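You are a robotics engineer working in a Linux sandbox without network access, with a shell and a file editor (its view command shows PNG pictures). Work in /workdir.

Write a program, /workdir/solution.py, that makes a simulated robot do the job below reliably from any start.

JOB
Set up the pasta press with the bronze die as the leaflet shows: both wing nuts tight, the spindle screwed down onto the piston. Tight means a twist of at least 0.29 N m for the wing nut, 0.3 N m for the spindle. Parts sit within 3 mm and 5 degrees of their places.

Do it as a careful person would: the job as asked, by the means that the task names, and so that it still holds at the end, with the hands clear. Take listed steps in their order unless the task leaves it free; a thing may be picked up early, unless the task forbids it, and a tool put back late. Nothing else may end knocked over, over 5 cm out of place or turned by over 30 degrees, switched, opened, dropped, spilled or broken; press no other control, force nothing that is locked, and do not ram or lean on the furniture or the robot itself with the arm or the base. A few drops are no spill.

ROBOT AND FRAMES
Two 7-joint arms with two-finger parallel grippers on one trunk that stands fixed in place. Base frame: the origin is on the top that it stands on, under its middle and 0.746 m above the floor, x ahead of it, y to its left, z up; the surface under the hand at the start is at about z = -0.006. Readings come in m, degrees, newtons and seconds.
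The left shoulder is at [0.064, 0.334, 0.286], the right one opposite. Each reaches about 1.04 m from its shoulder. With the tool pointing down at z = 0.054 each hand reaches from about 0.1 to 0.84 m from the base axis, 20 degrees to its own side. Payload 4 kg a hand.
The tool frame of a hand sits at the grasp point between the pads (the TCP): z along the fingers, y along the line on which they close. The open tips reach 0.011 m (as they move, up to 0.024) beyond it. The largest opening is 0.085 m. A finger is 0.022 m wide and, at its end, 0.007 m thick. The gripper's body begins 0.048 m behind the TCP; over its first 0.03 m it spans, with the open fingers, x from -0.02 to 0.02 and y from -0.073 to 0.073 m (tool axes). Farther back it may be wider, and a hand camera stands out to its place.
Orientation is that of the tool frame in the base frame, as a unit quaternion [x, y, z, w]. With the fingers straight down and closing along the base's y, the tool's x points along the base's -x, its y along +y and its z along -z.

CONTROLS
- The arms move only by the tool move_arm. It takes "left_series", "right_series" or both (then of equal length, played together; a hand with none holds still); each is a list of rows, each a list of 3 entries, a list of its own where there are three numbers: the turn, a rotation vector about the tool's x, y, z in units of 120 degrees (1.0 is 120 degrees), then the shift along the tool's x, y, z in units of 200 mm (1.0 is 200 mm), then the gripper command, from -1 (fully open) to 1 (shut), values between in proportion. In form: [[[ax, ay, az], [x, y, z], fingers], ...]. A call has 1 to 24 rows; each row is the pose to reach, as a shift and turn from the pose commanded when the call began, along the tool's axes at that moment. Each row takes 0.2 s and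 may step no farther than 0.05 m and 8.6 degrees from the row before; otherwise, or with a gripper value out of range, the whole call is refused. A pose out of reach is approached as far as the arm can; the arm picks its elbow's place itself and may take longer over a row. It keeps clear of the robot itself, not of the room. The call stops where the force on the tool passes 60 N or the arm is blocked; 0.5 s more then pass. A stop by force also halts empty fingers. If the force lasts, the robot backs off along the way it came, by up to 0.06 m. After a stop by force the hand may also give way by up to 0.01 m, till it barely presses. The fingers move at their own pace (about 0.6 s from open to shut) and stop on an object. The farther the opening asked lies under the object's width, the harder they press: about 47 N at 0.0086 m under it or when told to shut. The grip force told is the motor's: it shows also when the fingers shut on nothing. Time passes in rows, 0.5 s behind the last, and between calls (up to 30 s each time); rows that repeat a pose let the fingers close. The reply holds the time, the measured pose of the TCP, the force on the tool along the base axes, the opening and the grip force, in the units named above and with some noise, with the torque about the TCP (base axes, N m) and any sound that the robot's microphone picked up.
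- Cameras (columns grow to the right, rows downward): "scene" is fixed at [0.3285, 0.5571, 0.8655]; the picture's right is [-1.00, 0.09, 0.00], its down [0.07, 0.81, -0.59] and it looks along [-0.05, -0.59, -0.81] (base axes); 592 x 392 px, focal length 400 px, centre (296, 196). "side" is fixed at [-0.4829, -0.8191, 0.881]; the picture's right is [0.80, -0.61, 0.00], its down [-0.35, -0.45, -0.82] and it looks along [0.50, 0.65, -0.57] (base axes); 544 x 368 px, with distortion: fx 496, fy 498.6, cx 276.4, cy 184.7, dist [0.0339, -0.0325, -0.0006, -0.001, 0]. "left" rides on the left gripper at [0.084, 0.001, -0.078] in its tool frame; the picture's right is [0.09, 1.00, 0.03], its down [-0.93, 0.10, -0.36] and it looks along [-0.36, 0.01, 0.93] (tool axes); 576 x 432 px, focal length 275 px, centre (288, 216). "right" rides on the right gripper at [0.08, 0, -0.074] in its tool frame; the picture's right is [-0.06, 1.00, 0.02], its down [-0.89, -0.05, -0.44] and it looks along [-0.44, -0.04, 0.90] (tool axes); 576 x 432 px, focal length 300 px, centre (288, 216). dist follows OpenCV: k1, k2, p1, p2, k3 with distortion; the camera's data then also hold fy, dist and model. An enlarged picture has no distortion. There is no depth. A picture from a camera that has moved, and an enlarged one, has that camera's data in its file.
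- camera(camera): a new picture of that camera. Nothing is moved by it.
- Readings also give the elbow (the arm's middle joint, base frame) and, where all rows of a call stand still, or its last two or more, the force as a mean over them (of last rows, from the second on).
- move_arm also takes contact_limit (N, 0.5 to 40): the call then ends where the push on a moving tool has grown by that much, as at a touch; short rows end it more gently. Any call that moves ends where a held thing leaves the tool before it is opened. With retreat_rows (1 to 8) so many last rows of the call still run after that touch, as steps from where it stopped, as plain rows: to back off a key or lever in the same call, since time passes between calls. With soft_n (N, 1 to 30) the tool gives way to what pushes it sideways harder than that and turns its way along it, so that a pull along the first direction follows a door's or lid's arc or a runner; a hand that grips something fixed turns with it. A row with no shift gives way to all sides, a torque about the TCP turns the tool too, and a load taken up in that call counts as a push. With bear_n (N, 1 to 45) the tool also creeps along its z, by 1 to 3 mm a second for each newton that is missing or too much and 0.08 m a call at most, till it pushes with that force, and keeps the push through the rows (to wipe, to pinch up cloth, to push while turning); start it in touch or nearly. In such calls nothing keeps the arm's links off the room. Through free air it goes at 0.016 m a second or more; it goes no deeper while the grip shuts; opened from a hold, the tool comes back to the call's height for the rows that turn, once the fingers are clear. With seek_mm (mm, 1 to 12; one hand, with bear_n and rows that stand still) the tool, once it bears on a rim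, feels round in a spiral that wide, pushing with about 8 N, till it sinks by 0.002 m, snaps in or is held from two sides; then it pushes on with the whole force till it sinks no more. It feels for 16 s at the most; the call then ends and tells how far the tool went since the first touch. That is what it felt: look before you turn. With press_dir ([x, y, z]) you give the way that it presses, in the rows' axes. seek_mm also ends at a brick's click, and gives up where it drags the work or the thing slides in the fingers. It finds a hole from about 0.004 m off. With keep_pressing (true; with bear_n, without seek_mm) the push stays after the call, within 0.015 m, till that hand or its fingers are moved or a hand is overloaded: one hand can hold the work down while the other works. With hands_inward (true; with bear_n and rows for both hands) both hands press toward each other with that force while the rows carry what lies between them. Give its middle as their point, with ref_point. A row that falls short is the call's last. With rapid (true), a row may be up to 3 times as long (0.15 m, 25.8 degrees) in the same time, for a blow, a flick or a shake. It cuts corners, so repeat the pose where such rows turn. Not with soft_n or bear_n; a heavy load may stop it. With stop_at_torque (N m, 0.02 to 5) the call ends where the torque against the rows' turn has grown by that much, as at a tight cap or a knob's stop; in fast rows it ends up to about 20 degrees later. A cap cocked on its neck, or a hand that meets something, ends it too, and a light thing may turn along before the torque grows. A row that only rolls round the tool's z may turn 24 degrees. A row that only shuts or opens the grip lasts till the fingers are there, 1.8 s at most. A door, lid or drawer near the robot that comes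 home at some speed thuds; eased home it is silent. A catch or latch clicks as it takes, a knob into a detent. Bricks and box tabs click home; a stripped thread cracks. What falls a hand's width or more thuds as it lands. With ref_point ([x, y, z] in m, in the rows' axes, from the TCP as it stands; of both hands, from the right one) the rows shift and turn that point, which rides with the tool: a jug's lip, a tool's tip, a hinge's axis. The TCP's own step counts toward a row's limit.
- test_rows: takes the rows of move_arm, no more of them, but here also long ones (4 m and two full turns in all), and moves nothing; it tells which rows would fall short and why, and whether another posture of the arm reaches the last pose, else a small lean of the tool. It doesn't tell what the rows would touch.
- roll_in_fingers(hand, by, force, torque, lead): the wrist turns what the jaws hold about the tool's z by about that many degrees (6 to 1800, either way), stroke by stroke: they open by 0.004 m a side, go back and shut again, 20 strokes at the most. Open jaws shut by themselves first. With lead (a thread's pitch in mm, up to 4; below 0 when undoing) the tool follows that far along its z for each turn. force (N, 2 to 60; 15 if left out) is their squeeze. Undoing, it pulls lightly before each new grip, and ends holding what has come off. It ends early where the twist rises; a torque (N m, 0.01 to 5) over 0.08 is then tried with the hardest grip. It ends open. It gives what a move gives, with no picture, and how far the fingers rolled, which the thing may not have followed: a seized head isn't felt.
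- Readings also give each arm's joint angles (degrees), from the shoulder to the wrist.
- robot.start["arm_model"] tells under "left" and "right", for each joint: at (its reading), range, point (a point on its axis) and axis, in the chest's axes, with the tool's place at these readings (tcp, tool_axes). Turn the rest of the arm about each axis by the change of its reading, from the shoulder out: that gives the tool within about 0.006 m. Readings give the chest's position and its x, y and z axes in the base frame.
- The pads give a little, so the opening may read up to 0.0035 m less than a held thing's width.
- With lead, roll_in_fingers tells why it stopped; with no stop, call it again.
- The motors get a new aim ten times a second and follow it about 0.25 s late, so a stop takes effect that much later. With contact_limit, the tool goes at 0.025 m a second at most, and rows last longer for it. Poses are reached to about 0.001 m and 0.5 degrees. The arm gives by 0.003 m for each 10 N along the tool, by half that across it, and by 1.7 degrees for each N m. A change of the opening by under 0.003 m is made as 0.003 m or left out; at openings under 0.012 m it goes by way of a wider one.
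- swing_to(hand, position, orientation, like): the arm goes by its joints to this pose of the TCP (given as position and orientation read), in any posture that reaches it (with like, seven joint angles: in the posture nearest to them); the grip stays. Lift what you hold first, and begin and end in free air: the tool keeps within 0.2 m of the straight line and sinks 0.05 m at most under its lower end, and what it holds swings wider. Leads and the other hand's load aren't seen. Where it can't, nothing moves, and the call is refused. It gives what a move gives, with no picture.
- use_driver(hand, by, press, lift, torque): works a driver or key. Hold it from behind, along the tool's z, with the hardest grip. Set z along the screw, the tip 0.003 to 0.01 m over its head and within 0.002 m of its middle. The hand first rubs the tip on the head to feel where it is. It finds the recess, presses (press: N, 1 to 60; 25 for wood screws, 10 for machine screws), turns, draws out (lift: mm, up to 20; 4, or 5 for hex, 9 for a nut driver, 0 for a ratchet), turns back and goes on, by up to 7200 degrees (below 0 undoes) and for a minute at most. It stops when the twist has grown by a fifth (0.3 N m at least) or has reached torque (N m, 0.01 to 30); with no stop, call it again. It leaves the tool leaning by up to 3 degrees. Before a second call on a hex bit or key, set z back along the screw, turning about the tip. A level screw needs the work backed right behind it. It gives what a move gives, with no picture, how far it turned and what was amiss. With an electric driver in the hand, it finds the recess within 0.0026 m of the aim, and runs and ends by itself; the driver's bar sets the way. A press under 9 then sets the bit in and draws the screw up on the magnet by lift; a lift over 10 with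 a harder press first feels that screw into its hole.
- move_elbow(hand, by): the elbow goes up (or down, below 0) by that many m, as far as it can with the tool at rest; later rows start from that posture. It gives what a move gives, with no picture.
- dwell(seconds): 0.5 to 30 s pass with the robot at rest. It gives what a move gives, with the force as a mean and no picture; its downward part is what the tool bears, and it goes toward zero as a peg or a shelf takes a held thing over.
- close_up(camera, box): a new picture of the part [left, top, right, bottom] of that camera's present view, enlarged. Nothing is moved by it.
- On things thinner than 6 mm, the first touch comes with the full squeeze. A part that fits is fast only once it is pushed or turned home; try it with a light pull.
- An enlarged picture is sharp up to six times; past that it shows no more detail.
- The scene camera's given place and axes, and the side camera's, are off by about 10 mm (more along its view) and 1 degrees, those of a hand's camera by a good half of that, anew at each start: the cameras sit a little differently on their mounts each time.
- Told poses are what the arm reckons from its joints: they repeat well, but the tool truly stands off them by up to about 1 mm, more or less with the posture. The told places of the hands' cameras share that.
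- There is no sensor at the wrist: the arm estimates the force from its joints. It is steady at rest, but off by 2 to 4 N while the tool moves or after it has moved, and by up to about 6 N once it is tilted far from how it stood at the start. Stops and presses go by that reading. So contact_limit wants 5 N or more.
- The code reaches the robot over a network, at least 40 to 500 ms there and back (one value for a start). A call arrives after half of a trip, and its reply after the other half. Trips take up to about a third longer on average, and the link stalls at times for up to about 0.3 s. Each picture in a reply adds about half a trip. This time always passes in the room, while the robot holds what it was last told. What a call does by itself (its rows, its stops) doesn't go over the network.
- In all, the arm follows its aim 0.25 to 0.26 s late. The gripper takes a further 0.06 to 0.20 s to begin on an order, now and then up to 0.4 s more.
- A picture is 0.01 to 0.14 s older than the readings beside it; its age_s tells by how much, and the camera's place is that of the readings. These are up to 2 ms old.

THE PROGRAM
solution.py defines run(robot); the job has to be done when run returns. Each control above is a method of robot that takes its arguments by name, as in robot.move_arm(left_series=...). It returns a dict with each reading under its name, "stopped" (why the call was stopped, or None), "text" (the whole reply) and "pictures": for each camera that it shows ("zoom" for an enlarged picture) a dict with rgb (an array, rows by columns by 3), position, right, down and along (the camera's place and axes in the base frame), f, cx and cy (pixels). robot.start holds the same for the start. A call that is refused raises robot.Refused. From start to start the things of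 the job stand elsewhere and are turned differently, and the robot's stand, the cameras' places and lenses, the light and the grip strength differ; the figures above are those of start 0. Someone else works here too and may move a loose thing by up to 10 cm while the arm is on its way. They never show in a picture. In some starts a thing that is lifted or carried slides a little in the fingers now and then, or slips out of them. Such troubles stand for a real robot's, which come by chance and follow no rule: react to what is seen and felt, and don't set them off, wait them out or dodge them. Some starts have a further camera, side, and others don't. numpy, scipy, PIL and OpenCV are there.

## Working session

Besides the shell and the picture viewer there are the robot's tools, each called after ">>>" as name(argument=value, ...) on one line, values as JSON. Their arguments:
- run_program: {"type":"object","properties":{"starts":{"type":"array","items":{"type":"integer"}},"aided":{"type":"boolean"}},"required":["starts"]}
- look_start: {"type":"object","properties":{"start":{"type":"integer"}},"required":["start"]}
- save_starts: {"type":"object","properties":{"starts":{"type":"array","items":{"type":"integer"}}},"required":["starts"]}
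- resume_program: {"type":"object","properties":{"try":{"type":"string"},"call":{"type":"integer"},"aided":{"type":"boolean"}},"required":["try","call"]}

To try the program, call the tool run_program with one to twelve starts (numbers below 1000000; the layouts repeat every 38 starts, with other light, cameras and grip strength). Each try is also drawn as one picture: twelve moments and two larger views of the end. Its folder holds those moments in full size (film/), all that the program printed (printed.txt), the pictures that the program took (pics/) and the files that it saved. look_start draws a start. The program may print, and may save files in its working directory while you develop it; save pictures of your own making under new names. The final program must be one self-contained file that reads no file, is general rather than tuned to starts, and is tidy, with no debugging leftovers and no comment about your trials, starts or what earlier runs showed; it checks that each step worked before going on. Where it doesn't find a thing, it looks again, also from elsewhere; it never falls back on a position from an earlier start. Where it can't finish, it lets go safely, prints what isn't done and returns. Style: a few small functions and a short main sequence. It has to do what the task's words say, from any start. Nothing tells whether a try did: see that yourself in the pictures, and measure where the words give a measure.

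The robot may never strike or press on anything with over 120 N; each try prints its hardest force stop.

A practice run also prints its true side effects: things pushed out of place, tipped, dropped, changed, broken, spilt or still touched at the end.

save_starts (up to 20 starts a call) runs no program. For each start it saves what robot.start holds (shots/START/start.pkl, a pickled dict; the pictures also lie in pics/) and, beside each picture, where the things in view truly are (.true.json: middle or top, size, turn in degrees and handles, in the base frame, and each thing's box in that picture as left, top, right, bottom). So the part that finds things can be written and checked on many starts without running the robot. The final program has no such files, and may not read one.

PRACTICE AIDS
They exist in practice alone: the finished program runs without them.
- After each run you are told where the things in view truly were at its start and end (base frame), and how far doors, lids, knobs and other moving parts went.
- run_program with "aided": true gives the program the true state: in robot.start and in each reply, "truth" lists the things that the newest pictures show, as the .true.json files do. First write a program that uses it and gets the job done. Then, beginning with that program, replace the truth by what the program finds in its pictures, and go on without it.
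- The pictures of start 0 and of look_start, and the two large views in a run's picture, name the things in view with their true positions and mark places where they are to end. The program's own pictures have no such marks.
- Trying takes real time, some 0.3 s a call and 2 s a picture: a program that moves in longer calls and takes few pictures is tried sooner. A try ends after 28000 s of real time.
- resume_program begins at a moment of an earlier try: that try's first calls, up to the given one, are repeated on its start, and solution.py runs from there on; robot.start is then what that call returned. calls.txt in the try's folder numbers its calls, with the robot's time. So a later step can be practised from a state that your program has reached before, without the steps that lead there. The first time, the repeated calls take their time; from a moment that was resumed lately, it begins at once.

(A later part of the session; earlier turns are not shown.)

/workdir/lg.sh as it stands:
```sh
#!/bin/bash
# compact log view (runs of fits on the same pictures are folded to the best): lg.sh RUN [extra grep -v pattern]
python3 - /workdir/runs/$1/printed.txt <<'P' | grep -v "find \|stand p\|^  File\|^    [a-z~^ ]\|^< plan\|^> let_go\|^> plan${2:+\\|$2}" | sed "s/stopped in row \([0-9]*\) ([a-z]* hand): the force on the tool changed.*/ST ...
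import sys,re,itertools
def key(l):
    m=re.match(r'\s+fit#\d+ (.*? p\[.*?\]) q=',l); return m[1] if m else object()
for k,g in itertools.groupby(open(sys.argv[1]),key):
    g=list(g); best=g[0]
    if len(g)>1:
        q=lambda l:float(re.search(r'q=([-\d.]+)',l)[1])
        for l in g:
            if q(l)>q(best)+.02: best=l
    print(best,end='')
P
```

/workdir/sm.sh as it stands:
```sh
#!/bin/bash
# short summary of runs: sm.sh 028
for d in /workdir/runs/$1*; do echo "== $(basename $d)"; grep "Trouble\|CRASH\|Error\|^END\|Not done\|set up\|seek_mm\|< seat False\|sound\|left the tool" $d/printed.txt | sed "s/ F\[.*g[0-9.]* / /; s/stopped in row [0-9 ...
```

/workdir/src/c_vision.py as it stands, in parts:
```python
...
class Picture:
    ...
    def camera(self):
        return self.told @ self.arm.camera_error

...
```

>>> run_program(starts=[46,47,38,40,42,44,51,52], aided=true)

```text
start 46: the program ran to its end; ended at 1618 s after 955 calls; force stops 0; side effects: none; picture: runs/053_start46/film.png
truly, at the start (base frame, m): bronze die middle [0.146, -0.143, 0.005], turned -54.0 degrees; loaded barrel middle [0.361, 0.17, 0.037], turned -64.0 degrees; piston middle [0.077, 0.179, 0.016], turned -171.0 degrees; yoke middle [0.333, -0.098, 0.013], turned -75.0 degrees; wing nut middle [0.178, -0.332, 0.045], turned 23.0 degrees; wing nut middle [0.185, -0.386, 0.045], turned 141.0 degrees; spindle middle [0.361, 0.053, 0.009], turned -157.0 degrees; leaflet middle [0.556, 0.107, 0.141], turned -89.0 degrees; flour bag middle [0.571, -0.376, 0.096]; parts block middle [0.19, -0.31, 0.02], turned -84.0 degrees; steel ribbon die middle [0.278, 0.151, 0.005], turned -107.0 degrees
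truly, at the end (base frame, m): bronze die middle [0.225, 0.02, 0.058], turned -22.0 degrees; loaded barrel middle [0.225, 0.02, 0.094], turned -110.0 degrees; piston middle [0.225, 0.02, 0.127], turned -152.0 degrees; yoke middle [0.226, 0.02, 0.149], turned -88.0 degrees; wing nut middle [0.223, 0.077, 0.158], turned -171.0 degrees; wing nut middle [0.227, -0.037, 0.157], turned 114.0 degrees; spindle middle [0.226, 0.02, 0.193], turned 94.0 degrees; flour bag middle [0.571, -0.376, 0.096]; flour bag middle [0.611, -0.557, 0.096]; parts block middle [0.19, -0.31, 0.02], turned -84.0 degrees

start 47: the program ran to its end; ended at 1678 s after 984 calls; force stops 0; side effects: none; picture: runs/053_start47/film.png
truly, at the start (base frame, m): bronze die middle [0.411, 0.272, 0.002], turned -133.0 degrees; loaded barrel middle [0.404, 0.023, 0.031], turned -114.0 degrees; piston middle [0.264, 0.312, 0.012], turned 36.0 degrees; yoke middle [0.164, 0.021, 0.01], turned 40.0 degrees; wing nut middle [0.345, -0.265, 0.038], turned -10.0 degrees; wing nut middle [0.338, -0.305, 0.038], turned -26.0 degrees; spindle middle [0.237, -0.325, 0.006], turned -134.0 degrees; leaflet middle [0.578, 0.075, 0.127], turned -96.0 degrees; flour bag middle [0.604, -0.418, 0.097]; steel ribbon die middle [0.337, 0.18, 0.002], turned -132.0 degrees; parts block middle [0.372, -0.246, 0.015], turned -103.0 degrees
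truly, at the end (base frame, m): bronze die middle [0.28, 0.012, 0.05], turned -164.0 degrees; loaded barrel middle [0.28, 0.012, 0.083], turned -130.0 degrees; piston middle [0.28, 0.012, 0.113], turned 21.0 degrees; yoke middle [0.28, 0.012, 0.132], turned 89.0 degrees; wing nut middle [0.28, 0.064, 0.14], turned -159.0 degrees; wing nut middle [0.279, -0.04, 0.14], turned -144.0 degrees; spindle middle [0.28, 0.012, 0.172], turned -109.0 degrees; flour bag middle [0.604, -0.418, 0.097]; parts block middle [0.372, -0.246, 0.015], turned -103.0 degrees; flour bag middle [0.675, -0.587, 0.097]

start 38: the program ran to its end; ended at 2047 s after 911 calls; force stops 0; side effects: none; picture: runs/053_start38/film.png
truly, at the start (base frame, m): bronze die middle [0.089, 0.075, 0.001], turned 174.0 degrees; loaded barrel middle [0.406, 0.305, 0.03], turned 147.0 degrees; piston middle [0.391, 0.14, 0.011], turned 81.0 degrees; yoke middle [0.38, -0.106, 0.008], turned -52.0 degrees; wing nut middle [0.248, -0.236, 0.037], turned -178.0 degrees; wing nut middle [0.243, -0.284, 0.037], turned 12.0 degrees; spindle middle [0.171, -0.331, 0.004], turned 64.0 degrees; flour bag middle [0.552, -0.428, 0.093]; flour bag middle [0.565, -0.576, 0.093]; leaflet middle [0.588, 0.045, 0.12], turned -100.0 degrees; steel ribbon die middle [0.377, 0.222, 0.001], turned -55.0 degrees; parts block middle [0.245, -0.209, 0.014], turned -75.0 degrees
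truly, at the end (base frame, m): bronze die middle [0.253, 0.061, 0.049], turned 35.0 degrees; loaded barrel middle [0.253, 0.061, 0.084], turned 96.0 degrees; piston middle [0.254, 0.06, 0.114], turned 60.0 degrees; yoke middle [0.254, 0.061, 0.134], turned 84.0 degrees; wing nut middle [0.259, 0.114, 0.142], turned -95.0 degrees; wing nut middle [0.248, 0.008, 0.142], turned -4.0 degrees; spindle middle [0.254, 0.061, 0.175], turned -128.0 degrees; flour bag middle [0.552, -0.428, 0.093]; flour bag middle [0.565, -0.576, 0.093]; parts block middle [0.245, -0.209, 0.014], turned -75.0 degrees

start 40: the program ran to its end; ended at 1507 s after 882 calls; force stops 0; side effects: none; picture: runs/053_start40/film.png
truly, at the start (base frame, m): bronze die middle [0.264, 0.282, -0.002], turned -136.0 degrees; loaded barrel middle [0.061, 0.205, 0.029], turned -78.0 degrees; piston middle [0.387, 0.115, 0.009], turned -56.0 degrees; yoke middle [0.319, -0.349, 0.006], turned -121.0 degrees; wing nut middle [0.43, -0.288, 0.036], turned 149.0 degrees; wing nut middle [0.431, -0.353, 0.036], turned 48.0 degrees; spindle middle [0.288, -0.145, 0.002], turned -90.0 degrees; leaflet middle [0.564, 0.093, 0.119], turned -82.0 degrees; parts block middle [0.434, -0.263, 0.012], turned -83.0 degrees; steel ribbon die middle [0.359, 0.246, -0.002], turned -126.0 degrees; flour bag middle [0.709, -0.368, 0.087]
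truly, at the end (base frame, m): bronze die middle [0.298, 0.015, 0.049], turned -162.0 degrees; loaded barrel middle [0.298, 0.014, 0.085], turned 16.0 degrees; piston middle [0.298, 0.014, 0.117], turned -83.0 degrees; yoke middle [0.298, 0.015, 0.138], turned 93.0 degrees; wing nut middle [0.294, 0.071, 0.147], turned 101.0 degrees; wing nut middle [0.301, -0.041, 0.146], turned -48.0 degrees; spindle middle [0.298, 0.015, 0.181], turned 8.0 degrees; parts block middle [0.434, -0.263, 0.012], turned -83.0 degrees; steel ribbon die middle [0.359, 0.246, -0.002], turned -126.0 degrees

start 42: the program ran to its end; ended at 1412 s after 864 calls; force stops 0; side effects: none; picture: runs/053_start42/film.png
truly, at the start (base frame, m): bronze die middle [0.395, 0.077, 0.004], turned -78.0 degrees; loaded barrel middle [0.28, 0.335, 0.035], turned -153.0 degrees; piston middle [0.073, 0.199, 0.015], turned -35.0 degrees; yoke middle [0.09, -0.14, 0.012], turned 88.0 degrees; wing nut middle [0.383, -0.196, 0.043], turned 125.0 degrees; wing nut middle [0.385, -0.257, 0.043], turned -23.0 degrees; spindle middle [0.334, -0.081, 0.042], turned -64.0 degrees; steel ribbon die middle [0.394, 0.267, 0.004], turned -120.0 degrees; parts block middle [0.38, -0.186, 0.018], turned -72.0 degrees; leaflet middle [0.593, 0.011, 0.123], turned -88.0 degrees
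truly, at the end (base frame, m): bronze die middle [0.281, 0.099, 0.055], turned -96.0 degrees; loaded barrel middle [0.281, 0.099, 0.092], turned -170.0 degrees; piston middle [0.281, 0.1, 0.124], turned -7.0 degrees; yoke middle [0.518, 0.082, 0.024], turned 90.0 degrees; wing nut middle [0.383, -0.196, 0.043], turned 125.0 degrees; wing nut middle [0.385, -0.257, 0.043], turned -23.0 degrees; spindle middle [0.334, -0.081, 0.042], turned -64.0 degrees; flour bag middle [0.613, -0.322, 0.088]; flour bag middle [0.613, -0.461, 0.088]; parts block middle [0.38, -0.186, 0.018], turned -72.0 degrees

start 44: the program ran to its end; ended at 2577 s after 1143 calls; force stops 0; side effects: none; picture: runs/053_start44/film.png
truly, at the start (base frame, m): bronze die middle [0.107, 0.144, 0.007], turned -86.0 degrees; loaded barrel middle [0.382, 0.041, 0.039], turned -177.0 degrees; piston middle [0.261, 0.357, 0.018], turned 72.0 degrees; yoke middle [0.159, -0.281, 0.015], turned 111.0 degrees; wing nut middle [0.359, -0.166, 0.046], turned 123.0 degrees; wing nut middle [0.349, -0.213, 0.046], turned 65.0 degrees; spindle middle [0.292, -0.22, 0.046], turned 89.0 degrees; parts block middle [0.373, -0.163, 0.021], turned -94.0 degrees; leaflet middle [0.549, 0.167, 0.126], turned -92.0 degrees; flour bag middle [0.61, -0.335, 0.101]; steel ribbon die middle [0.301, 0.208, 0.007], turned -108.0 degrees
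truly, at the end (base frame, m): bronze die middle [0.238, 0.076, 0.059], turned -128.0 degrees; loaded barrel middle [0.238, 0.075, 0.096], turned 171.0 degrees; piston middle [0.238, 0.075, 0.128], turned 21.0 degrees; yoke middle [0.238, 0.075, 0.15], turned -87.0 degrees; wing nut middle [0.24, 0.019, 0.158], turned 71.0 degrees; wing nut middle [0.235, 0.133, 0.158], turned -106.0 degrees; spindle middle [0.238, 0.075, 0.193], turned -134.0 degrees; flour bag middle [0.61, -0.335, 0.101]; flour bag middle [0.622, -0.493, 0.101]; parts block middle [0.373, -0.163, 0.021], turned -94.0 degrees

start 51: the program ran to its end; ended at 1653 s after 874 calls; force stops 0; side effects: none; picture: runs/053_start51/film.png
truly, at the start (base frame, m): bronze die middle [0.298, 0.335, -0.003], turned -44.0 degrees; loaded barrel middle [0.039, 0.151, 0.026], turned 129.0 degrees; piston middle [0.313, 0.096, 0.007], turned 103.0 degrees; yoke middle [0.396, -0.095, 0.004], turned -147.0 degrees; wing nut middle [0.365, -0.247, 0.033], turned 40.0 degrees; wing nut middle [0.345, -0.313, 0.033], turned -41.0 degrees; spindle middle [0.238, -0.178, 0.0], turned -112.0 degrees; leaflet middle [0.631, 0.019, 0.116], turned -95.0 degrees; steel ribbon die middle [0.34, 0.208, -0.003], turned -34.0 degrees; parts block middle [0.383, -0.245, 0.01], turned -106.0 degrees
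truly, at the end (base frame, m): bronze die middle [0.297, -0.008, 0.045], turned -74.0 degrees; loaded barrel middle [0.298, -0.008, 0.08], turned 98.0 degrees; piston middle [0.298, -0.008, 0.11], turned 118.0 degrees; yoke middle [0.297, -0.007, 0.13], turned -91.0 degrees; wing nut middle [0.298, 0.046, 0.138], turned -100.0 degrees; wing nut middle [0.297, -0.06, 0.138], turned 93.0 degrees; spindle middle [0.297, -0.007, 0.171], turned 114.0 degrees; flour bag middle [0.651, -0.407, 0.096]; parts block middle [0.383, -0.245, 0.01], turned -106.0 degrees; flour bag middle [0.687, -0.545, 0.096]

start 52: the program ran to its end; ended at 829 s after 446 calls; force stops 0; side effects: press barrel was dropped, not set down; picture: runs/053_start52/film.png
truly, at the start (base frame, m): bronze die middle [0.039, 0.154, 0.006], turned 167.0 degrees; loaded barrel middle [0.112, -0.005, 0.035], turned -112.0 degrees; piston middle [0.162, 0.111, 0.016], turned 172.0 degrees; yoke middle [0.169, -0.122, 0.014], turned -70.0 degrees; wing nut middle [0.328, -0.188, 0.042], turned -69.0 degrees; wing nut middle [0.294, -0.263, 0.042], turned -56.0 degrees; spindle middle [0.333, 0.133, 0.01], turned -166.0 degrees; parts block middle [0.323, -0.191, 0.019], turned -116.0 degrees; leaflet middle [0.553, 0.136, 0.132], turned -79.0 degrees; steel ribbon die middle [0.309, 0.253, 0.006], turned -64.0 degrees
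truly, at the end (base frame, m): bronze die middle [0.239, 0.017, 0.054], turned 127.0 degrees; loaded barrel middle [0.11, -0.022, 0.027], turned 177.0 degrees; piston middle [0.162, 0.111, 0.016], turned 172.0 degrees; yoke middle [0.169, -0.122, 0.014], turned -70.0 degrees; wing nut middle [0.328, -0.188, 0.042], turned -69.0 degrees; wing nut middle [0.294, -0.263, 0.042], turned -56.0 degrees; spindle middle [0.333, 0.133, 0.01], turned -166.0 degrees; flour bag middle [0.646, -0.371, 0.105]; flour bag middle [0.679, -0.507, 0.105]; steel ribbon die middle [0.309, 0.253, 0.006], turned -64.0 degrees; parts block middle [0.323, -0.191, 0.019], turned -116.0 degrees
```

```bash
cd /workdir; ./sm.sh 053 | cut -c1-230
```

```text
== 053_start38
Trouble: the bronze die is no longer where it was
The press is set up.
END c911 t2047 r2006 cpu184 mem334
5.96 2.96 0.60 6.31 2.85 1.02 0.30 -0.49 0.66 0.43 0.23 14.71 4.96 1.15 0.76 
bronze die [-0.1 -0.1 51.3] 0.1;barrel [-0.6 -0.2 56.1] 0.2;piston [ -0.7 -0.4 108.3] 0.2;yoke [ 0.4 -0.1 132.4] 0.1;wing nut [ 56.1 0. 144.9] 0.0;wing nut [-55.9 -0. 144.2] 0.0;spindle [ 0.1 -0.2 145.2] 0.0;
== 053_start40
The press is set up.
END c882 t1507 r1598 cpu161 mem332
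6.10 2.23 1.00 0.39 5.80 2.61 0.77 0.22 -0.26 0.39 0.13 16.99 4.80 0.96 1.00 
bronze die [ 0.3 -0.2 51.4] 0.2;barrel [-0.4 -0.2 56.1] 0.1;piston [ -1.2 -0.9 108.1] 0.4;yoke [ 0.4 -0.1 131.5] 0.3;wing nut [ 56.2 0.3 144.1] 0.0;wing nut [-56.3 0.1 144.1] 0.0;spindle [ 0.3 -0.2 144.5] 0.0;
== 053_start42
Trouble: the yoke is not seated
Trouble: the yoke cannot be gripped
Trouble: the yoke cannot be gripped
Trouble: the yoke cannot be gripped
Trouble: the yoke cannot be gripped
Trouble: the yoke cannot be gripped
Trouble: the yoke cannot be gripped
Trouble: the yoke cannot be gripped
Not done: put on the yoke; start the first wing nut; run down the first wing nut; start the second wing nut; tighten the second wing nut; tighten the 
END c864 t1323 r2073 cpu889 mem327

bronze die [-0.2 -0.6 51.1] 0.1;barrel [ 0.4 0.5 56.1] 0.1;piston [ 1.4 0.8 108. ] 0.8;
== 053_start44
   c222 t389 l {} [324.7 300.9 88.3 yaw 26.6 tilt 172.0] left the tool; the commanded pose is now the  
Trouble: the left arm stopped:  the held thing left the tool; the commanded pose is now the measured one
   c316 t571 l {} [218.4 -238.3 196.1 yaw 64.9 tilt 179.8] left the tool; the commanded pose is now the  {'heard': 'thud'}
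Trouble: the left arm stopped:  the held thing left the tool; the commanded pose is now the measured one
   c459 t866 r {} [352.1 -156.6 113.1 yaw -56.7 tilt 179.9] left the tool; the commanded pose is now the 
Trouble: the right arm stopped:  the held thing left the tool; the commanded pose is now the measured one
Trouble: the wing nut cannot be gripped
The press is set up.
END c1143 t2577 r2543 cpu404 mem343
8.37 3.27 0.69 0.46 8.15 3.25 0.95 0.38 -0.43 0.44 0.04 14.71 4.19 0.96 0.87 
bronze die [ 0.3 -0.3 51.1] 0.1;barrel [-0.4 -0.3 56. ] 0.1;piston [ -1. -0.5 108. ] 0.3;yoke [ -0.3 -0.2 131.8] 0.0;wing nut [ 56. 0.1 144.2] 0.0;wing nut [-56.1 0. 144. ] 0.0;spindle [ -0.4 -0.2 144.7] 0.0;
== 053_start46
Trouble: the barrel is no longer where it was
   c230 t304 l {} [346.2 230.7 230.7 yaw -14.6 tilt 179.9] left the tool; the commanded pose is now the  
Trouble: the left arm stopped:  the held thing left the tool; the commanded pose is now the measured one
The press is set up.
END c955 t1618 r1693 cpu195 mem326
5.61 2.29 0.67 0.28 5.98 2.24 0.46 -0.18 0.23 -0.15 15.47 4.10 0.92 0.72 
bronze die [-0.4 0. 51. ] 0.1;barrel [-0.8 -0.4 55.7] 0.1;piston [ 0.8 0.2 108.4] 0.1;yoke [ -0.3 -0.3 132.2] 0.3;wing nut [ 56.1 0. 144.2] 0.0;wing nut [-55.5 -0.5 144.5] 0.0;spindle [ -0.3 -0.2 144.9] 0.0;
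== 053_start47
Trouble: the spindle is no longer where it was
Trouble: the spindle is no longer where it was
The press is set up.
END c984 t1678 r1745 cpu221 mem335
6.63 3.21 0.95 0.82 -0.08 6.46 2.95 1.15 0.58 -0.01 0.00 -0.15 13.41 4.50 1.32 0.91 
bronze die [-0. -0.3 51.1] 0.3;barrel [-0.2 -0.7 56.1] 0.3;piston [ 0.5 -0.6 107.8] 0.2;yoke [ -0.1 0.2 131.7] 0.1;wing nut [ 55.8 0.1 143.8] 0.0;wing nut [-55.4 0.3 143.9] 0.0;spindle [ -0.1 0.3 144.7] 0.0;
== 053_start51
The press is set up.
END c874 t1653 r1729 cpu179 mem324
5.90 2.43 1.00 0.47 5.79 2.87 0.89 0.44 -0.08 0.41 0.06 13.14 4.32 1.07 0.87 
bronze die [ 0.2 -0.3 51. ] 0.1;barrel [-1. 0.2 55.9] 0.1;piston [ -0.6 -1. 107.5] 0.2;yoke [ 0.3 -0. 131.7] 0.1;wing nut [ 56. 0. 144.2] 0.0;wing nut [-55.8 0.1 144. ] 0.0;spindle [ 0.3 -0.1 144.6] 0.0;
== 053_start52
   c180 t295 l {} [112.6 -6.0 238.3 yaw -15.2 tilt 179.7] left the tool; the commanded pose is now the  {'heard': 'thud'}
Trouble: the left arm stopped:  the held thing left the tool; the commanded pose is now the measured one
Trouble: the fingers missed the barrel
Trouble: the fingers missed the barrel
Trouble: the fingers missed the barrel
Trouble: the fingers missed the barrel
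Trouble: the fingers missed the barrel
Trouble: the fingers missed the barrel
Trouble: the fingers missed the barrel
Not done: put on the barrel; push in the piston; put on the yoke; start the first wing nut; run down the first wing nut; start the second wing nut; ti
END c446 t828 r873 cpu241 mem338

bronze die [ 0.3 -0.4 51.1] 0.4;
```

```bash
cd /workdir && ./lg.sh 053_start42 | awk '/> install.*yoke/{c++} c==1' | head -60; echo ......; ./lg.sh 053_start52 | awk '/> install.*barrel/{c++} c==1||c==2' | head -70
```

```text
> install c254 t334 r375 yoke
> pick c258 t344 r380 yoke[89.0 -141.0 -3.5 y88.0 t0.0] grasp left w44 [-0.0 0.0 25.1 y180.0 t180.0]
 fit#174 yoke p[56] q=0.90 [90.3 -139.8 -2.7 y88.4 t0.0] moved [1.3 1.3 0.8]
 fit#177 yoke p[57] q=0.85 [90.2 -140.0 -2.3 y88.4 t0.0] moved [-0.1 -0.2 0.3]
 c268 t359 l cl [90.7 -140.1 22.1 y-91.9 t180.0] F[-1.0, -0.9, -0.9] T[0.02, -0.22, 0.32] w57.3 g0.0 
 fit#180 yoke p[58] q=0.82 [90.7 -140.0 37.3 y88.6 t0.2] moved [ 0.5 -0.2 0.1]
> seat c271 t362 r398 [281.0 99.0 130.0 y87.2 t0.0]
 fit#189 yoke p[59] q=0.81 [280.2 99.3 177.0 y87.5 t0.4] moved [-0.4 0.1 -0.1]
 fit#198 yoke p[60] q=0.81 [281.6 99.4 156.6 y87.5 t0.1] moved [ 0.3 -0. 0. ]
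 c280 t378 l cl [281.2 99.0 155.5 y-93.1 t179.6] F[0.1, -0.1, -2.3] T[-0.11, -0.04, 0.2] w44.4 g80.8 STOP24
< seat True
< let_go yoke[281.4 98.9 131.2 y86.9 t0.1]
 fit#210 yoke p[62, 63] q=0.20 [283.8 99.1 120.4 y87.6 t8.6] moved [ 1.4 0.2 -9.7]
Trouble: the yoke is not seated
> recover c293 t394 r442 
 fit#236 yoke p[64, 65] q=0.30 [243.8 112.5 16.9 y-100.6 t78.5] moved [ 1.8 -3.9 -1.1]
 fit#244 yoke p[66] q=0.00 [245.9 117.6 18.7 y-102.1 t90.3] moved [ 3.8 1.1 -0. ]
 fit#253 yoke p[64, 65] q=0.29 [285.8 94.1 133.8 y86.7 t4.8] moved [ 4.8 -4.8 3.7]
 fit#263 yoke p[75, 76] q=0.39 [341.8 105.3 21.2 y-108.5 t107.2] moved [-1.9 -4. -0. ]
 fit#272 yoke p[77] q=0.28 [342.5 108.9 21.2 y-107.8 t106.7] moved [-1.2 -0.4 -0.1]
 fit#281 yoke p[78, 79] q=0.29 [408.6 -187.0 54.5 y-89.4 t107.0] moved [-1.6 1.9 -0.5]
 fit#289 yoke p[80] q=0.25 [411.0 -187.2 56.1 y-90.9 t113.6] moved [1. 1.7 0. ]
 fit#298 yoke p[78, 79] q=0.30 [409.9 -174.0 54.7 y-64.6 t92.7] moved [3.3 2.3 1.6]
 fit#307 yoke p[81] q=0.31 [409.3 -174.4 53.2 y-65.5 t89.8] moved [2.7 1.9 0. ]
 fit#316 yoke p[78, 79] q=0.29 [364.5 -210.8 55.4 y107.6 t117.3] moved [-1.3 -3. -0.7]
 fit#331 yoke p[82] q=0.67 [367.6 -208.5 56.7 y112.7 t118.6] moved [ 1.7 -0.8 0.6]
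 fit#342 yoke p[78, 79] q=0.37 [407.8 -174.6 52.1 y-59.9 t96.5] moved [-0.3 0.5 -1.5]
 fit#347 yoke p[83] q=0.31 [407.1 -172.2 52.9 y-59.2 t87.0] moved [-1.1 2.9 0.2]
 fit#352 yoke p[78, 79] q=0.30 [402.2 -178.0 55.7 y-59.7 t112.4] moved [-0.8 -1.3 -0.4]
 fit#367 yoke p[84] q=0.29 [405.2 -175.3 56.4 y-56.5 t115.3] moved [2.2 1.4 0.4]
 fit#370 yoke p[78, 79] q=0.29 [366.5 -213.8 55.3 y119.7 t114.6] moved [-1.5 -1.7 -0.8]
 fit#379 yoke p[85] q=0.36 [366.0 -211.9 56.4 y119.7 t116.4] moved [-2. 0.2 0.3]
 fit#396 yoke p[78, 79] q=0.30 [359.7 -200.6 53.7 y114.9 t85.9] moved [-0.3 -1.2 1. ]
 fit#397 yoke p[86] q=0.25 [359.1 -201.7 53.6 y117.3 t92.2] moved [-0.9 -2.3 0.4]
 fit#409 yoke p[78, 79] q=0.25 [279.7 -74.0 18.4 y86.3 t88.0] moved [-4.1 -0.9 -0.4]
 fit#420 yoke p[87] q=0.20 [279.8 -73.4 18.1 y85.3 t86.8] moved [-4. -0.3 0.4]
 fit#424 yoke p[78, 79] q=0.30 [360.3 -204.4 53.6 y126.3 t91.7] moved [ 0.1 -1.7 0.4]
 fit#433 yoke p[88] q=0.28 [360.1 -204.0 52.9 y125.8 t88.9] moved [-0.1 -1.3 -0.2]
 fit#442 yoke p[78, 79] q=0.24 [393.1 -196.9 30.6 y110.5 t0.0] moved [ 0. -0.3 -0.4]
 fit#445 yoke p[89] q=0.27 [394.9 -195.5 31.1 y110.3 t0.0] moved [1.8 1. 0.2]
......
> install c163 t263 r269 barrel
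> pick c167 t273 r279 barrel[111.9 -4.9 -0.7 y0.0 t0.0] grasp left w53 [0.0 -0.0 73.6 y-15.0 t180.0]
 fit#117 barrel p[39] q=0.92 [112.1 -5.7 -0.7 y0.0 t0.0] moved [ 0.2 -0.8 -0. ]
 fit#118 barrel p[40] q=0.89 [111.9 -5.5 -0.7 y0.0 t0.0] moved [-0.2 0.1 -0.1]
 c175 t288 l cl [111.4 -5.7 72.4 y-15.2 t179.7] F[0.2, 0.1, 0.3] T[-0.09, 0.03, -0.18] w65.1 g0.0 
 fit#119 barrel p[41] q=0.89 [111.7 -5.8 39.5 y0.0 t0.3] moved [-0.1 -0.3 0.8]
> seat c178 t292 r292 [239.9 17.1 52.3 y-40.2 t0.0]
 c180 t295 l {} [112.6 -6.0 238.3 y-15.2 t179.7] F[1.7, -0.3, 0.0] T[-0.12, 0.27, -0.06] w43.1 g0.1 stopped in row 5 (left hand): the held thing left the tool; the comman
 SHORT c180 left want [240.0 17.1 157.5 y-55.4 t179.6] is [112.6 -6.0 238.3 y-15.2 t179.7] q[ 60. 10. -24. 110. 5. 61. -71.] model[ 81. 9. 0. 111. -0. 60. -66.] F[ 1.7 -0
Trouble: the left arm stopped: stopped in row 5 (left hand): the held thing left the tool; the commanded pose is now the measured one
> recover c180 t295 r295 
 fit#122 barrel p[42, 43] q=0.29 [90.3 -26.8 28.5 y90.6 t91.3] moved [-3. -2. 0.2]
 fit#131 barrel p[44] q=0.25 [92.4 -26.4 29.1 y90.2 t92.8] moved [-1. -1.6 0.8]
 fit#140 barrel p[42, 43] q=0.61 [108.3 13.3 26.6 y3.4 t90.9] moved [ 0.6 0.1 -1.7]
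 fit#158 barrel p[45] q=0.33 [146.9 -23.3 30.2 y-90.7 t95.0] moved [-2.8 1.6 1.9]
 fit#167 barrel p[42, 43] q=0.50 [123.6 12.0 24.6 y-0.4 t86.9] moved [-3.9 -1.2 -3.7]
 fit#178 barrel p[46] q=0.51 [125.6 12.3 27.3 y-2.5 t89.1] moved [-1.9 -0.9 -1.3]
 fit#187 barrel p[42, 43] q=0.34 [113.8 -67.7 26.7 y-176.9 t88.1] moved [ 3.9 -1.6 -1.6]
 fit#194 barrel p[47] q=0.33 [112.9 -67.5 24.9 y-177.0 t87.6] moved [ 3. -1.3 -3.4]
 fit#207 barrel p[42, 43] q=0.34 [92.7 -43.4 31.2 y118.4 t96.7] moved [-3.9 -1. 0.2]
 fit#215 barrel p[48] q=0.23 [91.1 -43.1 30.7 y116.9 t95.6] moved [-5.3 -0.7 2.4]
 fit#221 barrel p[42, 43] q=0.38 [127.0 -26.3 -1.2 y0.0 t0.0] moved [ 0.1 -1.5 -0.6]
 fit#222 barrel p[49] q=0.33 [126.2 -27.6 -0.6 y0.0 t0.0] moved [-0.7 -2.7 0.1]
 fit#223 bronze die p[50, 51] q=0.95 [240.2 17.5 47.6 y-40.2 t0.3] moved [-0.1 -0.1 -0.2]
> install c207 t357 r368 barrel
> pick c208 t357 r372 barrel[108.3 13.3 26.6 y3.4 t90.9] grasp left w72 [4.8 21.9 54.7 y167.6 t130.0]
 fit#226 barrel p[52] q=0.83 [108.4 13.7 28.0 y3.1 t92.1] moved [0.1 0.5 1.3]
 fit#235 barrel p[53] q=0.85 [108.3 13.6 28.1 y3.1 t92.1] moved [-0.1 -0.2 0.1]
 c216 t376 l cl [116.9 -40.8 47.9 y-176.2 t135.6] F[1.5, -1.1, 1.8] T[-0.34, 0.21, 0.05] w85.3 g0.1 
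Trouble: the fingers missed the barrel
> recover c217 t377 r387 
 fit#245 barrel p[54, 55] q=0.35 [93.5 -30.6 29.0 y95.8 t93.1] moved [ 1.9 -0. -2.4]
 fit#254 barrel p[56] q=0.26 [87.2 -29.0 32.0 y94.6 t97.8] moved [-4.4 1.5 0.6]
 fit#264 barrel p[54, 55] q=0.37 [144.4 -23.4 29.2 y-87.6 t95.7] moved [-1.4 -1.2 -2.2]
 fit#271 barrel p[57] q=0.34 [146.3 -28.1 29.5 y-91.6 t93.9] moved [ 0.3 -5.8 1.2]
 fit#280 barrel p[54, 55] q=0.61 [108.7 13.6 27.4 y3.2 t92.1] moved [ 1.5 0.9 -0.9]
 fit#298 barrel p[58] q=0.54 [125.9 13.0 28.4 y-2.2 t91.2] moved [0.5 0.3 0.1]
 fit#307 barrel p[54, 55] q=0.33 [123.3 -28.6 -0.3 y0.0 t0.0] moved [0.1 1.4 0.3]
 fit#308 barrel p[59] q=0.35 [125.5 -28.0 -0.9 y0.0 t0.0] moved [ 2.3 2. -0.2]
 fit#309 barrel p[54, 55] q=0.31 [113.8 -67.7 27.2 y-176.2 t91.7] moved [-2.3 1.8 -1.1]
 fit#318 barrel p[60] q=0.31 [114.2 -67.8 27.2 y-175.9 t90.4] moved [-1.9 1.7 -1.2]
 fit#327 barrel p[54, 55] q=0.25 [104.3 -67.8 26.5 y162.3 t90.4] moved [-0.4 1.8 -1.8]
 fit#336 barrel p[61] q=0.23 [107.9 -68.7 29.9 y163.7 t94.1] moved [3.2 0.8 1.6]
 fit#345 bronze die p[62, 63] q=0.95 [240.2 17.5 47.6 y-40.2 t0.3] moved [ 0.1 0.1 -0.1]
```

View /workdir/runs/053_start42/film.png

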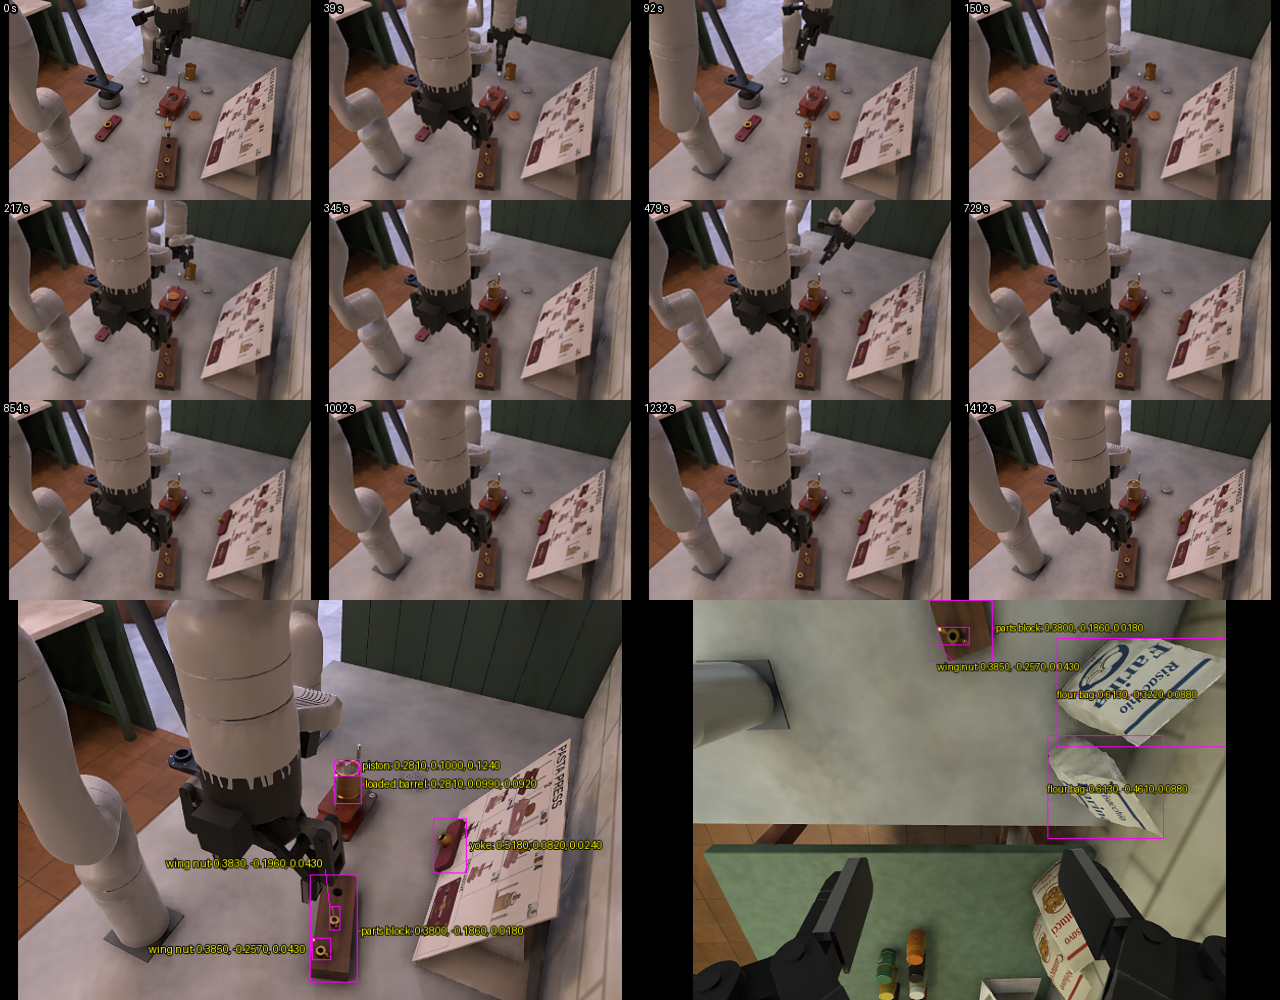

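```bash
cd /workdir && sed -n 276,292p runs/053_start42/calls.txt | cut -c1-260; echo; sed -n 214,224p runs/043_start45/calls.txt | cut -c1-260; ./lg.sh 043_start45 | awk '/> install.*barrel/{c++} c==1' | head -20; for r in 044 045 046 047 048 049 050 051; do echo "== $r"; head -c 700 runs/${r}_*/printed.txt | cut -c1-220; done; ./lg.sh 053_start42 | awk '/> install/{c++} c>=1&&c<4' | grep "cl \|bear\|fit" | cut -c1-150
```

```text
276 370.9 s move_arm
277 370.9 s close_up
278 371.8 s camera
279 372.9 s move_arm
280 378.3 s move_arm
281 379.6 s move_arm
282 381.0 s move_arm
283 381.1 s test_rows
284 381.2 s test_rows
285 382.1 s move_arm
286 383.5 s move_arm
287 386.8 s move_arm
288 386.9 s close_up
289 387.0 s test_rows
290 387.1 s test_rows
291 392.5 s move_arm
292 393.5 s move_arm

214 275.7 s close_up
215 277.0 s move_arm
216 277.1 s close_up
217 277.4 s camera
218 278.6 s move_arm
219 281.9 s move_arm
220 283.1 s move_arm
221 284.5 s move_arm
222 284.6 s test_rows
223 284.7 s test_rows
224 285.7 s move_arm
> install c174 t208 r268 barrel
> pick c177 t208 r283 barrel[166.8 327.4 -6.7 y0.0 t0.0] grasp right w53 [1.4 -1.4 73.2 y-45.0 t170.0]
 fit#162 barrel p[41] q=0.90 [165.1 326.6 -6.6 y0.0 t0.0] moved [-1.7 -0.8 0.1]
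 fit#163 barrel p[42] q=0.90 [165.1 326.3 -6.6 y0.0 t0.0] moved [-0. -0.3 -0. ]
 c186 t229 r cl [165.5 326.1 67.4 y-45.0 t170.1] F[1.1, -0.3, -1.0] T[0.1, -0.01, -0.01] w64.8 g0.0 
 fit#164 barrel p[43] q=0.91 [165.4 326.4 33.7 y0.0 t0.1] moved [-0.2 -0.2 0.1]
> put_down c189 t232 r301 [250.0 290.0 -6.7 y-90.0 t0.0]
 fit#167 barrel p[44] q=0.89 [249.5 289.7 18.5 y-90.1 t0.2] moved [-0.1 0.1 -0. ]
 fit#170 barrel p[45] q=0.89 [250.3 289.4 -1.3 y-90.1 t0.2] moved [ 0.2 -0.2 0.4]
 c197 t253 r cl [249.0 290.1 67.5 y-135.1 t170.1] F[1.2, -1.2, -2.5] T[0.19, 0.1, 0.09] w51.8 g33.8 STOP10
< let_go barrel[250.4 290.1 -6.4 y-90.2 t0.1]
> pick c200 t255 r332 barrel[250.4 290.1 -6.4 y-90.2 t0.1] grasp right w53 [-0.0 0.0 73.4 y165.0 t180.0]
 fit#173 barrel p[46] q=0.90 [250.3 290.3 -6.7 y-90.2 t0.1] moved [-0.2 0.2 -0.3]
 fit#174 barrel p[47] q=0.87 [250.2 290.3 -6.7 y-90.2 t0.1] moved [-0.1 0.1 -0. ]
 c208 t268 r cl [249.5 292.1 67.5 y75.0 t179.8] F[0.7, 0.7, 1.6] T[-0.13, -0.03, -0.01] w65.2 g0.0 
 fit#175 barrel p[48] q=0.90 [249.7 290.4 33.0 y-90.2 t0.2] moved [-0.4 0.3 -0.1]
> seat c211 t271 r346 [278.8 49.4 46.0 y-110.7 t0.0]
 fit#178 barrel p[49] q=0.93 [278.8 49.8 78.0 y-110.4 t0.3] moved [-0.3 0.3 0.1]
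 fit#181 barrel p[50] q=0.93 [279.0 49.2 58.2 y-110.5 t0.1] moved [ 0.1 -0.7 -0.3]
 c219 t282 r cl [279.7 51.2 120.4 y54.7 t179.4] F[0.6, 2.0, -1.7] T[-0.24, 0.13, 0.02] w51.8 g37.4 STOP14
== 044
[0.2801, 0.0512, 0.1652] 0.0853 [-0.8, 0.3, -1.4] time: 287.1
left_position: [0.3799, 0.5089, 0.3798]
left_orientation: [-0.706, 0.708, -0.001, -0.003]
left_wrist_force: [-1.2, 0.2, 0.0]
left_mean force: [-1.14, 0.23, -0.03]
left_torque: [-0.14, -0.2
[('loaded barrel', [0.149, 0.036, 0.021], 92)]
[('loaded barrel', [0.149, 0.036, 0.021], 92)]
== 045
[0.34, 0.0479, 0.214] 0.0853 [-0.3, 0.0, -1.6] time: 289.4
left_position: [0.38, 0.5089, 0.3798]
left_orientation: [-0.706, 0.708, -0.001, -0.003]
left_wrist_force: [-1.2, 0.2, 0.0]
left_mean force: [-1.16, 0.25, -0.03]
left_torque: [-0.15, -0.28,
[('loaded barrel', [0.149, 0.036, 0.021], 92)]
[('loaded barrel', [0.149, 0.036, 0.021], 92)]
== 046
[0.28, 0.0514, 0.1659] 0.0605 [-0.8, 0.1, -1.5] time: 284.5
left_position: [0.3799, 0.5089, 0.3798]
left_orientation: [-0.706, 0.708, -0.001, -0.003]
left_wrist_force: [-1.1, 0.2, -0.1]
left_torque: [-0.15, -0.27, 0.08]
left_gripper_width: 0.0853
l
[('loaded barrel', [0.149, 0.036, 0.021], 92)]
[('loaded barrel', [0.149, 0.036, 0.021], 92)]
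== 047
[0.2799, 0.0512, 0.1205] 0.0605 [0.5, 1.8, 0.4] time: 283.1
left_position: [0.3799, 0.5089, 0.3798]
left_orientation: [-0.706, 0.708, -0.001, -0.003]
left_wrist_force: [-1.1, 0.3, -0.1]
left_mean force: [-1.09, 0.25, -0.04]
left_torque: [-0.16, -0.
[('loaded barrel', [0.147, -0.019, 0.021], 92)]
[('loaded barrel', [0.148, -0.009, 0.021], 92)]
== 048
[0.2797, 0.0513, 0.1206] 0.0518 [0.6, 2.0, -1.7] time: 281.9
left_position: [0.3799, 0.5089, 0.3798]
left_orientation: [-0.706, 0.708, -0.001, -0.003]
left_wrist_force: [-1.1, 0.3, -0.1]
left_torque: [-0.16, -0.27, 0.09]
left_gripper_width: 0.0853
l
[('loaded barrel', [0.279, 0.05, 0.083], 0)]
[('loaded barrel', [0.279, 0.05, 0.083], 0)]
== 049
282.9 [0.2797, 0.0513, 0.1206] 0.0518 [0.7, 2.1, -2.0] 37.7 None None [([0.279, 0.05, 0.083], 0)]
284.0 [0.2797, 0.0513, 0.1206] 0.0518 [0.9, 2.0, -2.2] 37.4 None None [([0.279, 0.05, 0.083], 0)]
285.1 [0.2797, 0.0513, 0.1205] 0.0518 [0.8, 2.1, -2.3] 24.9 None None [([0.279, 0.05, 0.083], 0)]
286.8 [0.2798, 0.0515, 0.1209] 0.0529 [0.9, 1.7, 0.7] 0.1 None None [([0.279, 0.05, 0.083], 0)]
288.4 [0.2798, 0.0515, 0.1209] 0.0569 [0.8, 1.7, 0.6] 0.0 None None [([0.279, 0.05, 0.083], 0)]
289.5 [0.2798, 0.0515, 0.1208] 0.0608 [1.1, 1.4, 0.7] 0.0 None None [([0.279, 0.05, 0.083], 0)]
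== 050
283.1 [0.2798, 0.0514, 0.1207] 0.0605 [0.5, 1.8, 0.4] 0.1 None None [([0.147, -0.019, 0.021], 92)]
284.2 [0.2797, 0.0513, 0.1205] 0.0605 [0.7, 1.9, 0.3] 0.0 None None [([0.149, 0.034, 0.021], 92)]
== 051
282.9 [0.2797, 0.0513, 0.1206] 0.0518 [0.7, 2.1, -2.0] 37.7 None None [([0.279, 0.05, 0.083], 0)]
284.0 [0.2797, 0.0513, 0.1206] 0.0518 [0.9, 2.0, -2.2] 37.4 None None [([0.279, 0.05, 0.083], 0)]
285.3 [0.2797, 0.0514, 0.1206] 0.0605 [1.0, 1.6, 0.8] 0.0 None None [([0.279, 0.05, 0.083], 0)]
286.4 [0.2797, 0.0513, 0.1205] 0.0605 [0.8, 1.5, 0.9] 0.1 None None [([0.279, 0.05, 0.083], 0)]
 fit#120 bronze die p[32] q=0.94 [394.7 77.0 -3.2 y0.0 t0.0] moved [-0.3 2. 0.3]
 fit#121 bronze die p[33] q=0.93 [394.7 77.3 -3.0 y0.0 t0.0] moved [-0. 0.3 0.2]
 c148 t198 l cl [395.6 77.4 23.8 y-29.9 t180.0] F[-0.2, 0.0, 0.4] T[-0.03, 0.08, 0.28] w62.4 g0.1 
 fit#122 bronze die p[34] q=0.92 [395.4 77.2 37.6 y0.0 t0.3] moved [ 0.2 0.3 -0.1]
 fit#125 bronze die p[35] q=0.91 [281.1 98.8 77.6 y-17.7 t0.2] moved [-0.3 -0.1 0.2]
 fit#128 bronze die p[36] q=0.91 [281.4 99.5 57.2 y-17.7 t0.1] moved [ 0.5 0.2 -0.1]
 c159 t211 l cl [282.1 98.6 75.8 y-47.6 t179.7] F[0.1, -0.5, -2.8] T[0.13, 0.06, 0.3] w50.4 g76.2 STOP11
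 fit#132 bronze die p[38, 39] q=0.94 [281.6 98.7 48.2 y-17.8 t0.1] moved [ 0.6 -0.2 0.1]
 fit#135 barrel p[40] q=0.87 [280.7 334.5 -3.4 y0.0 t0.0] moved [-0.3 -0.4 0.1]
 fit#136 barrel p[41] q=0.87 [280.8 334.6 -3.3 y0.0 t0.0] moved [0.1 0.1 0.1]
 c185 t249 r cl [280.7 335.0 72.2 y75.2 t179.8] F[0.0, 1.8, 2.1] T[-0.1, 0.2, -0.06] w69.2 g0.1 
 fit#137 barrel p[42] q=0.90 [281.1 334.8 36.9 y-0.0 t0.2] moved [ 0.4 -0.1 0.3]
 fit#140 barrel p[43] q=0.91 [280.5 99.4 86.2 y-17.8 t0.2] moved [-0.5 0.4 -0.1]
 fit#143 barrel p[44] q=0.92 [281.8 98.8 67.0 y-17.8 t0.0] moved [ 0.4 -0.3 -0.1]
 c206 t269 r cl [280.5 99.5 129.1 y57.4 t179.6] F[1.0, 1.5, -3.7] T[-0.09, 0.26, -0.08] w55.6 g84.1 STOP14
 fit#147 barrel p[46, 47] q=0.87 [280.6 99.3 53.2 y-17.8 t0.1] moved [-0.4 0.4 0.1]
 fit#153 piston p[48] q=0.89 [72.4 198.2 -3.8 y0.0 t0.0] moved [-0.7 -0.7 -0.3]
 fit#154 piston p[49] q=0.82 [72.6 198.2 -3.7 y0.0 t0.0] moved [ 0.3 -0. 0.1]
 c229 t303 r cl [72.3 198.7 41.3 y30.0 t179.9] F[0.7, 1.0, 2.0] T[-0.08, -0.13, 0.17] w26.0 g0.1 
 fit#155 piston p[50] q=0.70 [72.1 198.1 37.1 y0.0 t0.3] moved [-0.2 -0.3 0.3]
 fit#158 piston p[51] q=0.76 [280.7 98.4 154.0 y27.2 t0.3] moved [-0.1 -0.1 -0.3]
 fit#161 piston p[52] q=0.78 [281.2 99.0 134.2 y27.2 t0.2] moved [ 0.2 -0. 0.3]
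 c240 t318 r cl [280.6 99.6 150.5 y57.2 t179.4] F[0.2, -0.7, 7.8] T[-0.17, 0.03, -0.19] w14.0 g66.6 
 c241 t319 r cl [280.5 99.6 150.4 y57.2 t179.4] F[-0.2, 0.3, 3.2] T[-0.17, -0.02, -0.19] w14.0 g67.4 STOP3
 fit#165 piston p[54, 55] q=0.83 [280.3 100.5 105.7 y27.2 t0.8] moved [-0.7 1.5 0. ]
```

```bash
cd /workdir && cat > solution.py <<'E'
def show(r):
    print(r['time'],r['left_position'],r['left_gripper_width'],r['left_wrist_force'],r.get('heard'),[(t['name'],t['centre'],t['tilt'],t['yaw']) for t in r.get('truth',[]) if t['name'] in('yoke','piston')])
def run(robot):
    show(robot.start); show(robot.camera(camera='scene')); show(robot.camera(camera='left'))
    g=1-2*robot.start['left_gripper_width']/.0853
    for k in range(4):
        show(robot.move_arm(left_series=[[[0,0,0],[0,0,-.056],g]])); show(robot.camera(camera='scene'))
E
```

```text
(no output)
```

>>> resume_program(try="053_start42", call=281, aided=true)

```text
start 42: the program crashed; ended at 380 s after 1 calls; force stops 0; side effects: press yoke is still touched; picture: runs/054_start42/film.png
truly, at the start (base frame, m): bronze die middle [0.395, 0.077, 0.004], turned -78.0 degrees; loaded barrel middle [0.28, 0.335, 0.035], turned -153.0 degrees; piston middle [0.073, 0.199, 0.015], turned -35.0 degrees; yoke middle [0.09, -0.14, 0.012], turned 88.0 degrees; wing nut middle [0.383, -0.196, 0.043], turned 125.0 degrees; wing nut middle [0.385, -0.257, 0.043], turned -23.0 degrees; spindle middle [0.334, -0.081, 0.042], turned -64.0 degrees; steel ribbon die middle [0.394, 0.267, 0.004], turned -120.0 degrees; parts block middle [0.38, -0.186, 0.018], turned -72.0 degrees; leaflet middle [0.593, 0.011, 0.123], turned -88.0 degrees
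truly, at the end (base frame, m): bronze die middle [0.281, 0.099, 0.055], turned -96.0 degrees; loaded barrel middle [0.281, 0.1, 0.092], turned -171.0 degrees; piston middle [0.281, 0.1, 0.124], turned -8.0 degrees; yoke middle [0.281, 0.099, 0.147], turned 87.0 degrees; wing nut middle [0.383, -0.196, 0.043], turned 125.0 degrees; wing nut middle [0.385, -0.257, 0.043], turned -23.0 degrees; spindle middle [0.334, -0.081, 0.042], turned -64.0 degrees; steel ribbon die middle [0.394, 0.267, 0.004], turned -120.0 degrees; leaflet middle [0.593, 0.011, 0.123], turned -88.0 degrees; parts block middle [0.38, -0.186, 0.018], turned -72.0 degrees; flour bag middle [0.613, -0.322, 0.088]; flour bag middle [0.613, -0.461, 0.088]
379.6 [0.2811, 0.0989, 0.1546] 0.0528 [0.5, 0.3, -2.7] None [('piston', [0.281, 0.1, 0.124], 0, -8.0), ('yoke', [0.281, 0.099, 0.147], 0, 87.0)]
Traceback (most recent call last):
  File "solution.py", line 4, in run
    show(robot.start); show(robot.camera(camera='scene')); show(robot.camera(camera='left'))
                       ~~~~^^^^^^^^^^^^^^^^^^^^^^^^^^^^^^
  File "solution.py", line 2, in show
    print(r['time'],r['left_position'],r['left_gripper_width'],r['left_wrist_force'],r.get('heard'),[(t['name'],t['centre'],t['tilt'],t['yaw']) for t in r.get('truth',[]) if t['name'] in('yoke','piston')])
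          ~^^^^^^^^
KeyError: 'time'
```

```bash
cd /workdir && cat > solution.py <<'E'
def show(r):
    print(*[r.get(k) for k in('time','left_position','left_gripper_width','left_wrist_force','heard')],[(t['name'],t['centre'],t['tilt'],t['yaw']) for t in r.get('truth',[]) if t['name'] in('yoke','piston')])
def run(robot):
    show(robot.start); show(robot.camera(camera='scene')); show(robot.camera(camera='left'))
    show(robot.dwell(seconds=1)); show(robot.camera(camera='scene'))
E
```

```text
(no output)
```

>>> resume_program(try="053_start42", call=282, aided=true)

```text
start 42: the program ran to its end; ended at 383 s after 4 calls; force stops 0; side effects: press yoke was dropped, not set down; picture: runs/055_start42/film.png
truly, at the start (base frame, m): bronze die middle [0.395, 0.077, 0.004], turned -78.0 degrees; loaded barrel middle [0.28, 0.335, 0.035], turned -153.0 degrees; piston middle [0.073, 0.199, 0.015], turned -35.0 degrees; yoke middle [0.09, -0.14, 0.012], turned 88.0 degrees; wing nut middle [0.383, -0.196, 0.043], turned 125.0 degrees; wing nut middle [0.385, -0.257, 0.043], turned -23.0 degrees; spindle middle [0.334, -0.081, 0.042], turned -64.0 degrees; steel ribbon die middle [0.394, 0.267, 0.004], turned -120.0 degrees; parts block middle [0.38, -0.186, 0.018], turned -72.0 degrees; leaflet middle [0.593, 0.011, 0.123], turned -88.0 degrees
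truly, at the end (base frame, m): loaded barrel middle [0.281, 0.1, 0.092], turned -171.0 degrees; piston middle [0.281, 0.1, 0.124], turned -8.0 degrees; yoke middle [0.28, 0.099, 0.191], turned 87.0 degrees; wing nut middle [0.383, -0.196, 0.043], turned 125.0 degrees; wing nut middle [0.385, -0.257, 0.043], turned -23.0 degrees; spindle middle [0.334, -0.081, 0.042], turned -64.0 degrees; steel ribbon die middle [0.394, 0.267, 0.004], turned -120.0 degrees; leaflet middle [0.593, 0.011, 0.123], turned -88.0 degrees; parts block middle [0.38, -0.186, 0.018], turned -72.0 degrees; flour bag middle [0.613, -0.322, 0.088]; flour bag middle [0.613, -0.461, 0.088]
381.0 [0.2804, 0.099, 0.1993] 0.0528 [0.1, -1.0, -4.0] None [('yoke', [0.28, 0.099, 0.191], 0, 87.0)]
None None None None None [('piston', [0.281, 0.1, 0.124], 0, -8.0), ('yoke', [0.28, 0.099, 0.191], 0, 87.0)]
None None None None None [('piston', [0.281, 0.1, 0.124], 0, -8.0), ('yoke', [0.28, 0.099, 0.191], 0, 87.0)]
382.7 [0.2803, 0.0991, 0.1988] 0.0524 [0.2, -1.0, -4.0] None [('piston', [0.281, 0.1, 0.124], 0, -8.0), ('yoke', [0.28, 0.099, 0.191], 0, 87.0)]
None None None None None [('piston', [0.281, 0.1, 0.124], 0, -8.0), ('yoke', [0.28, 0.099, 0.191], 0, 87.0)]
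```

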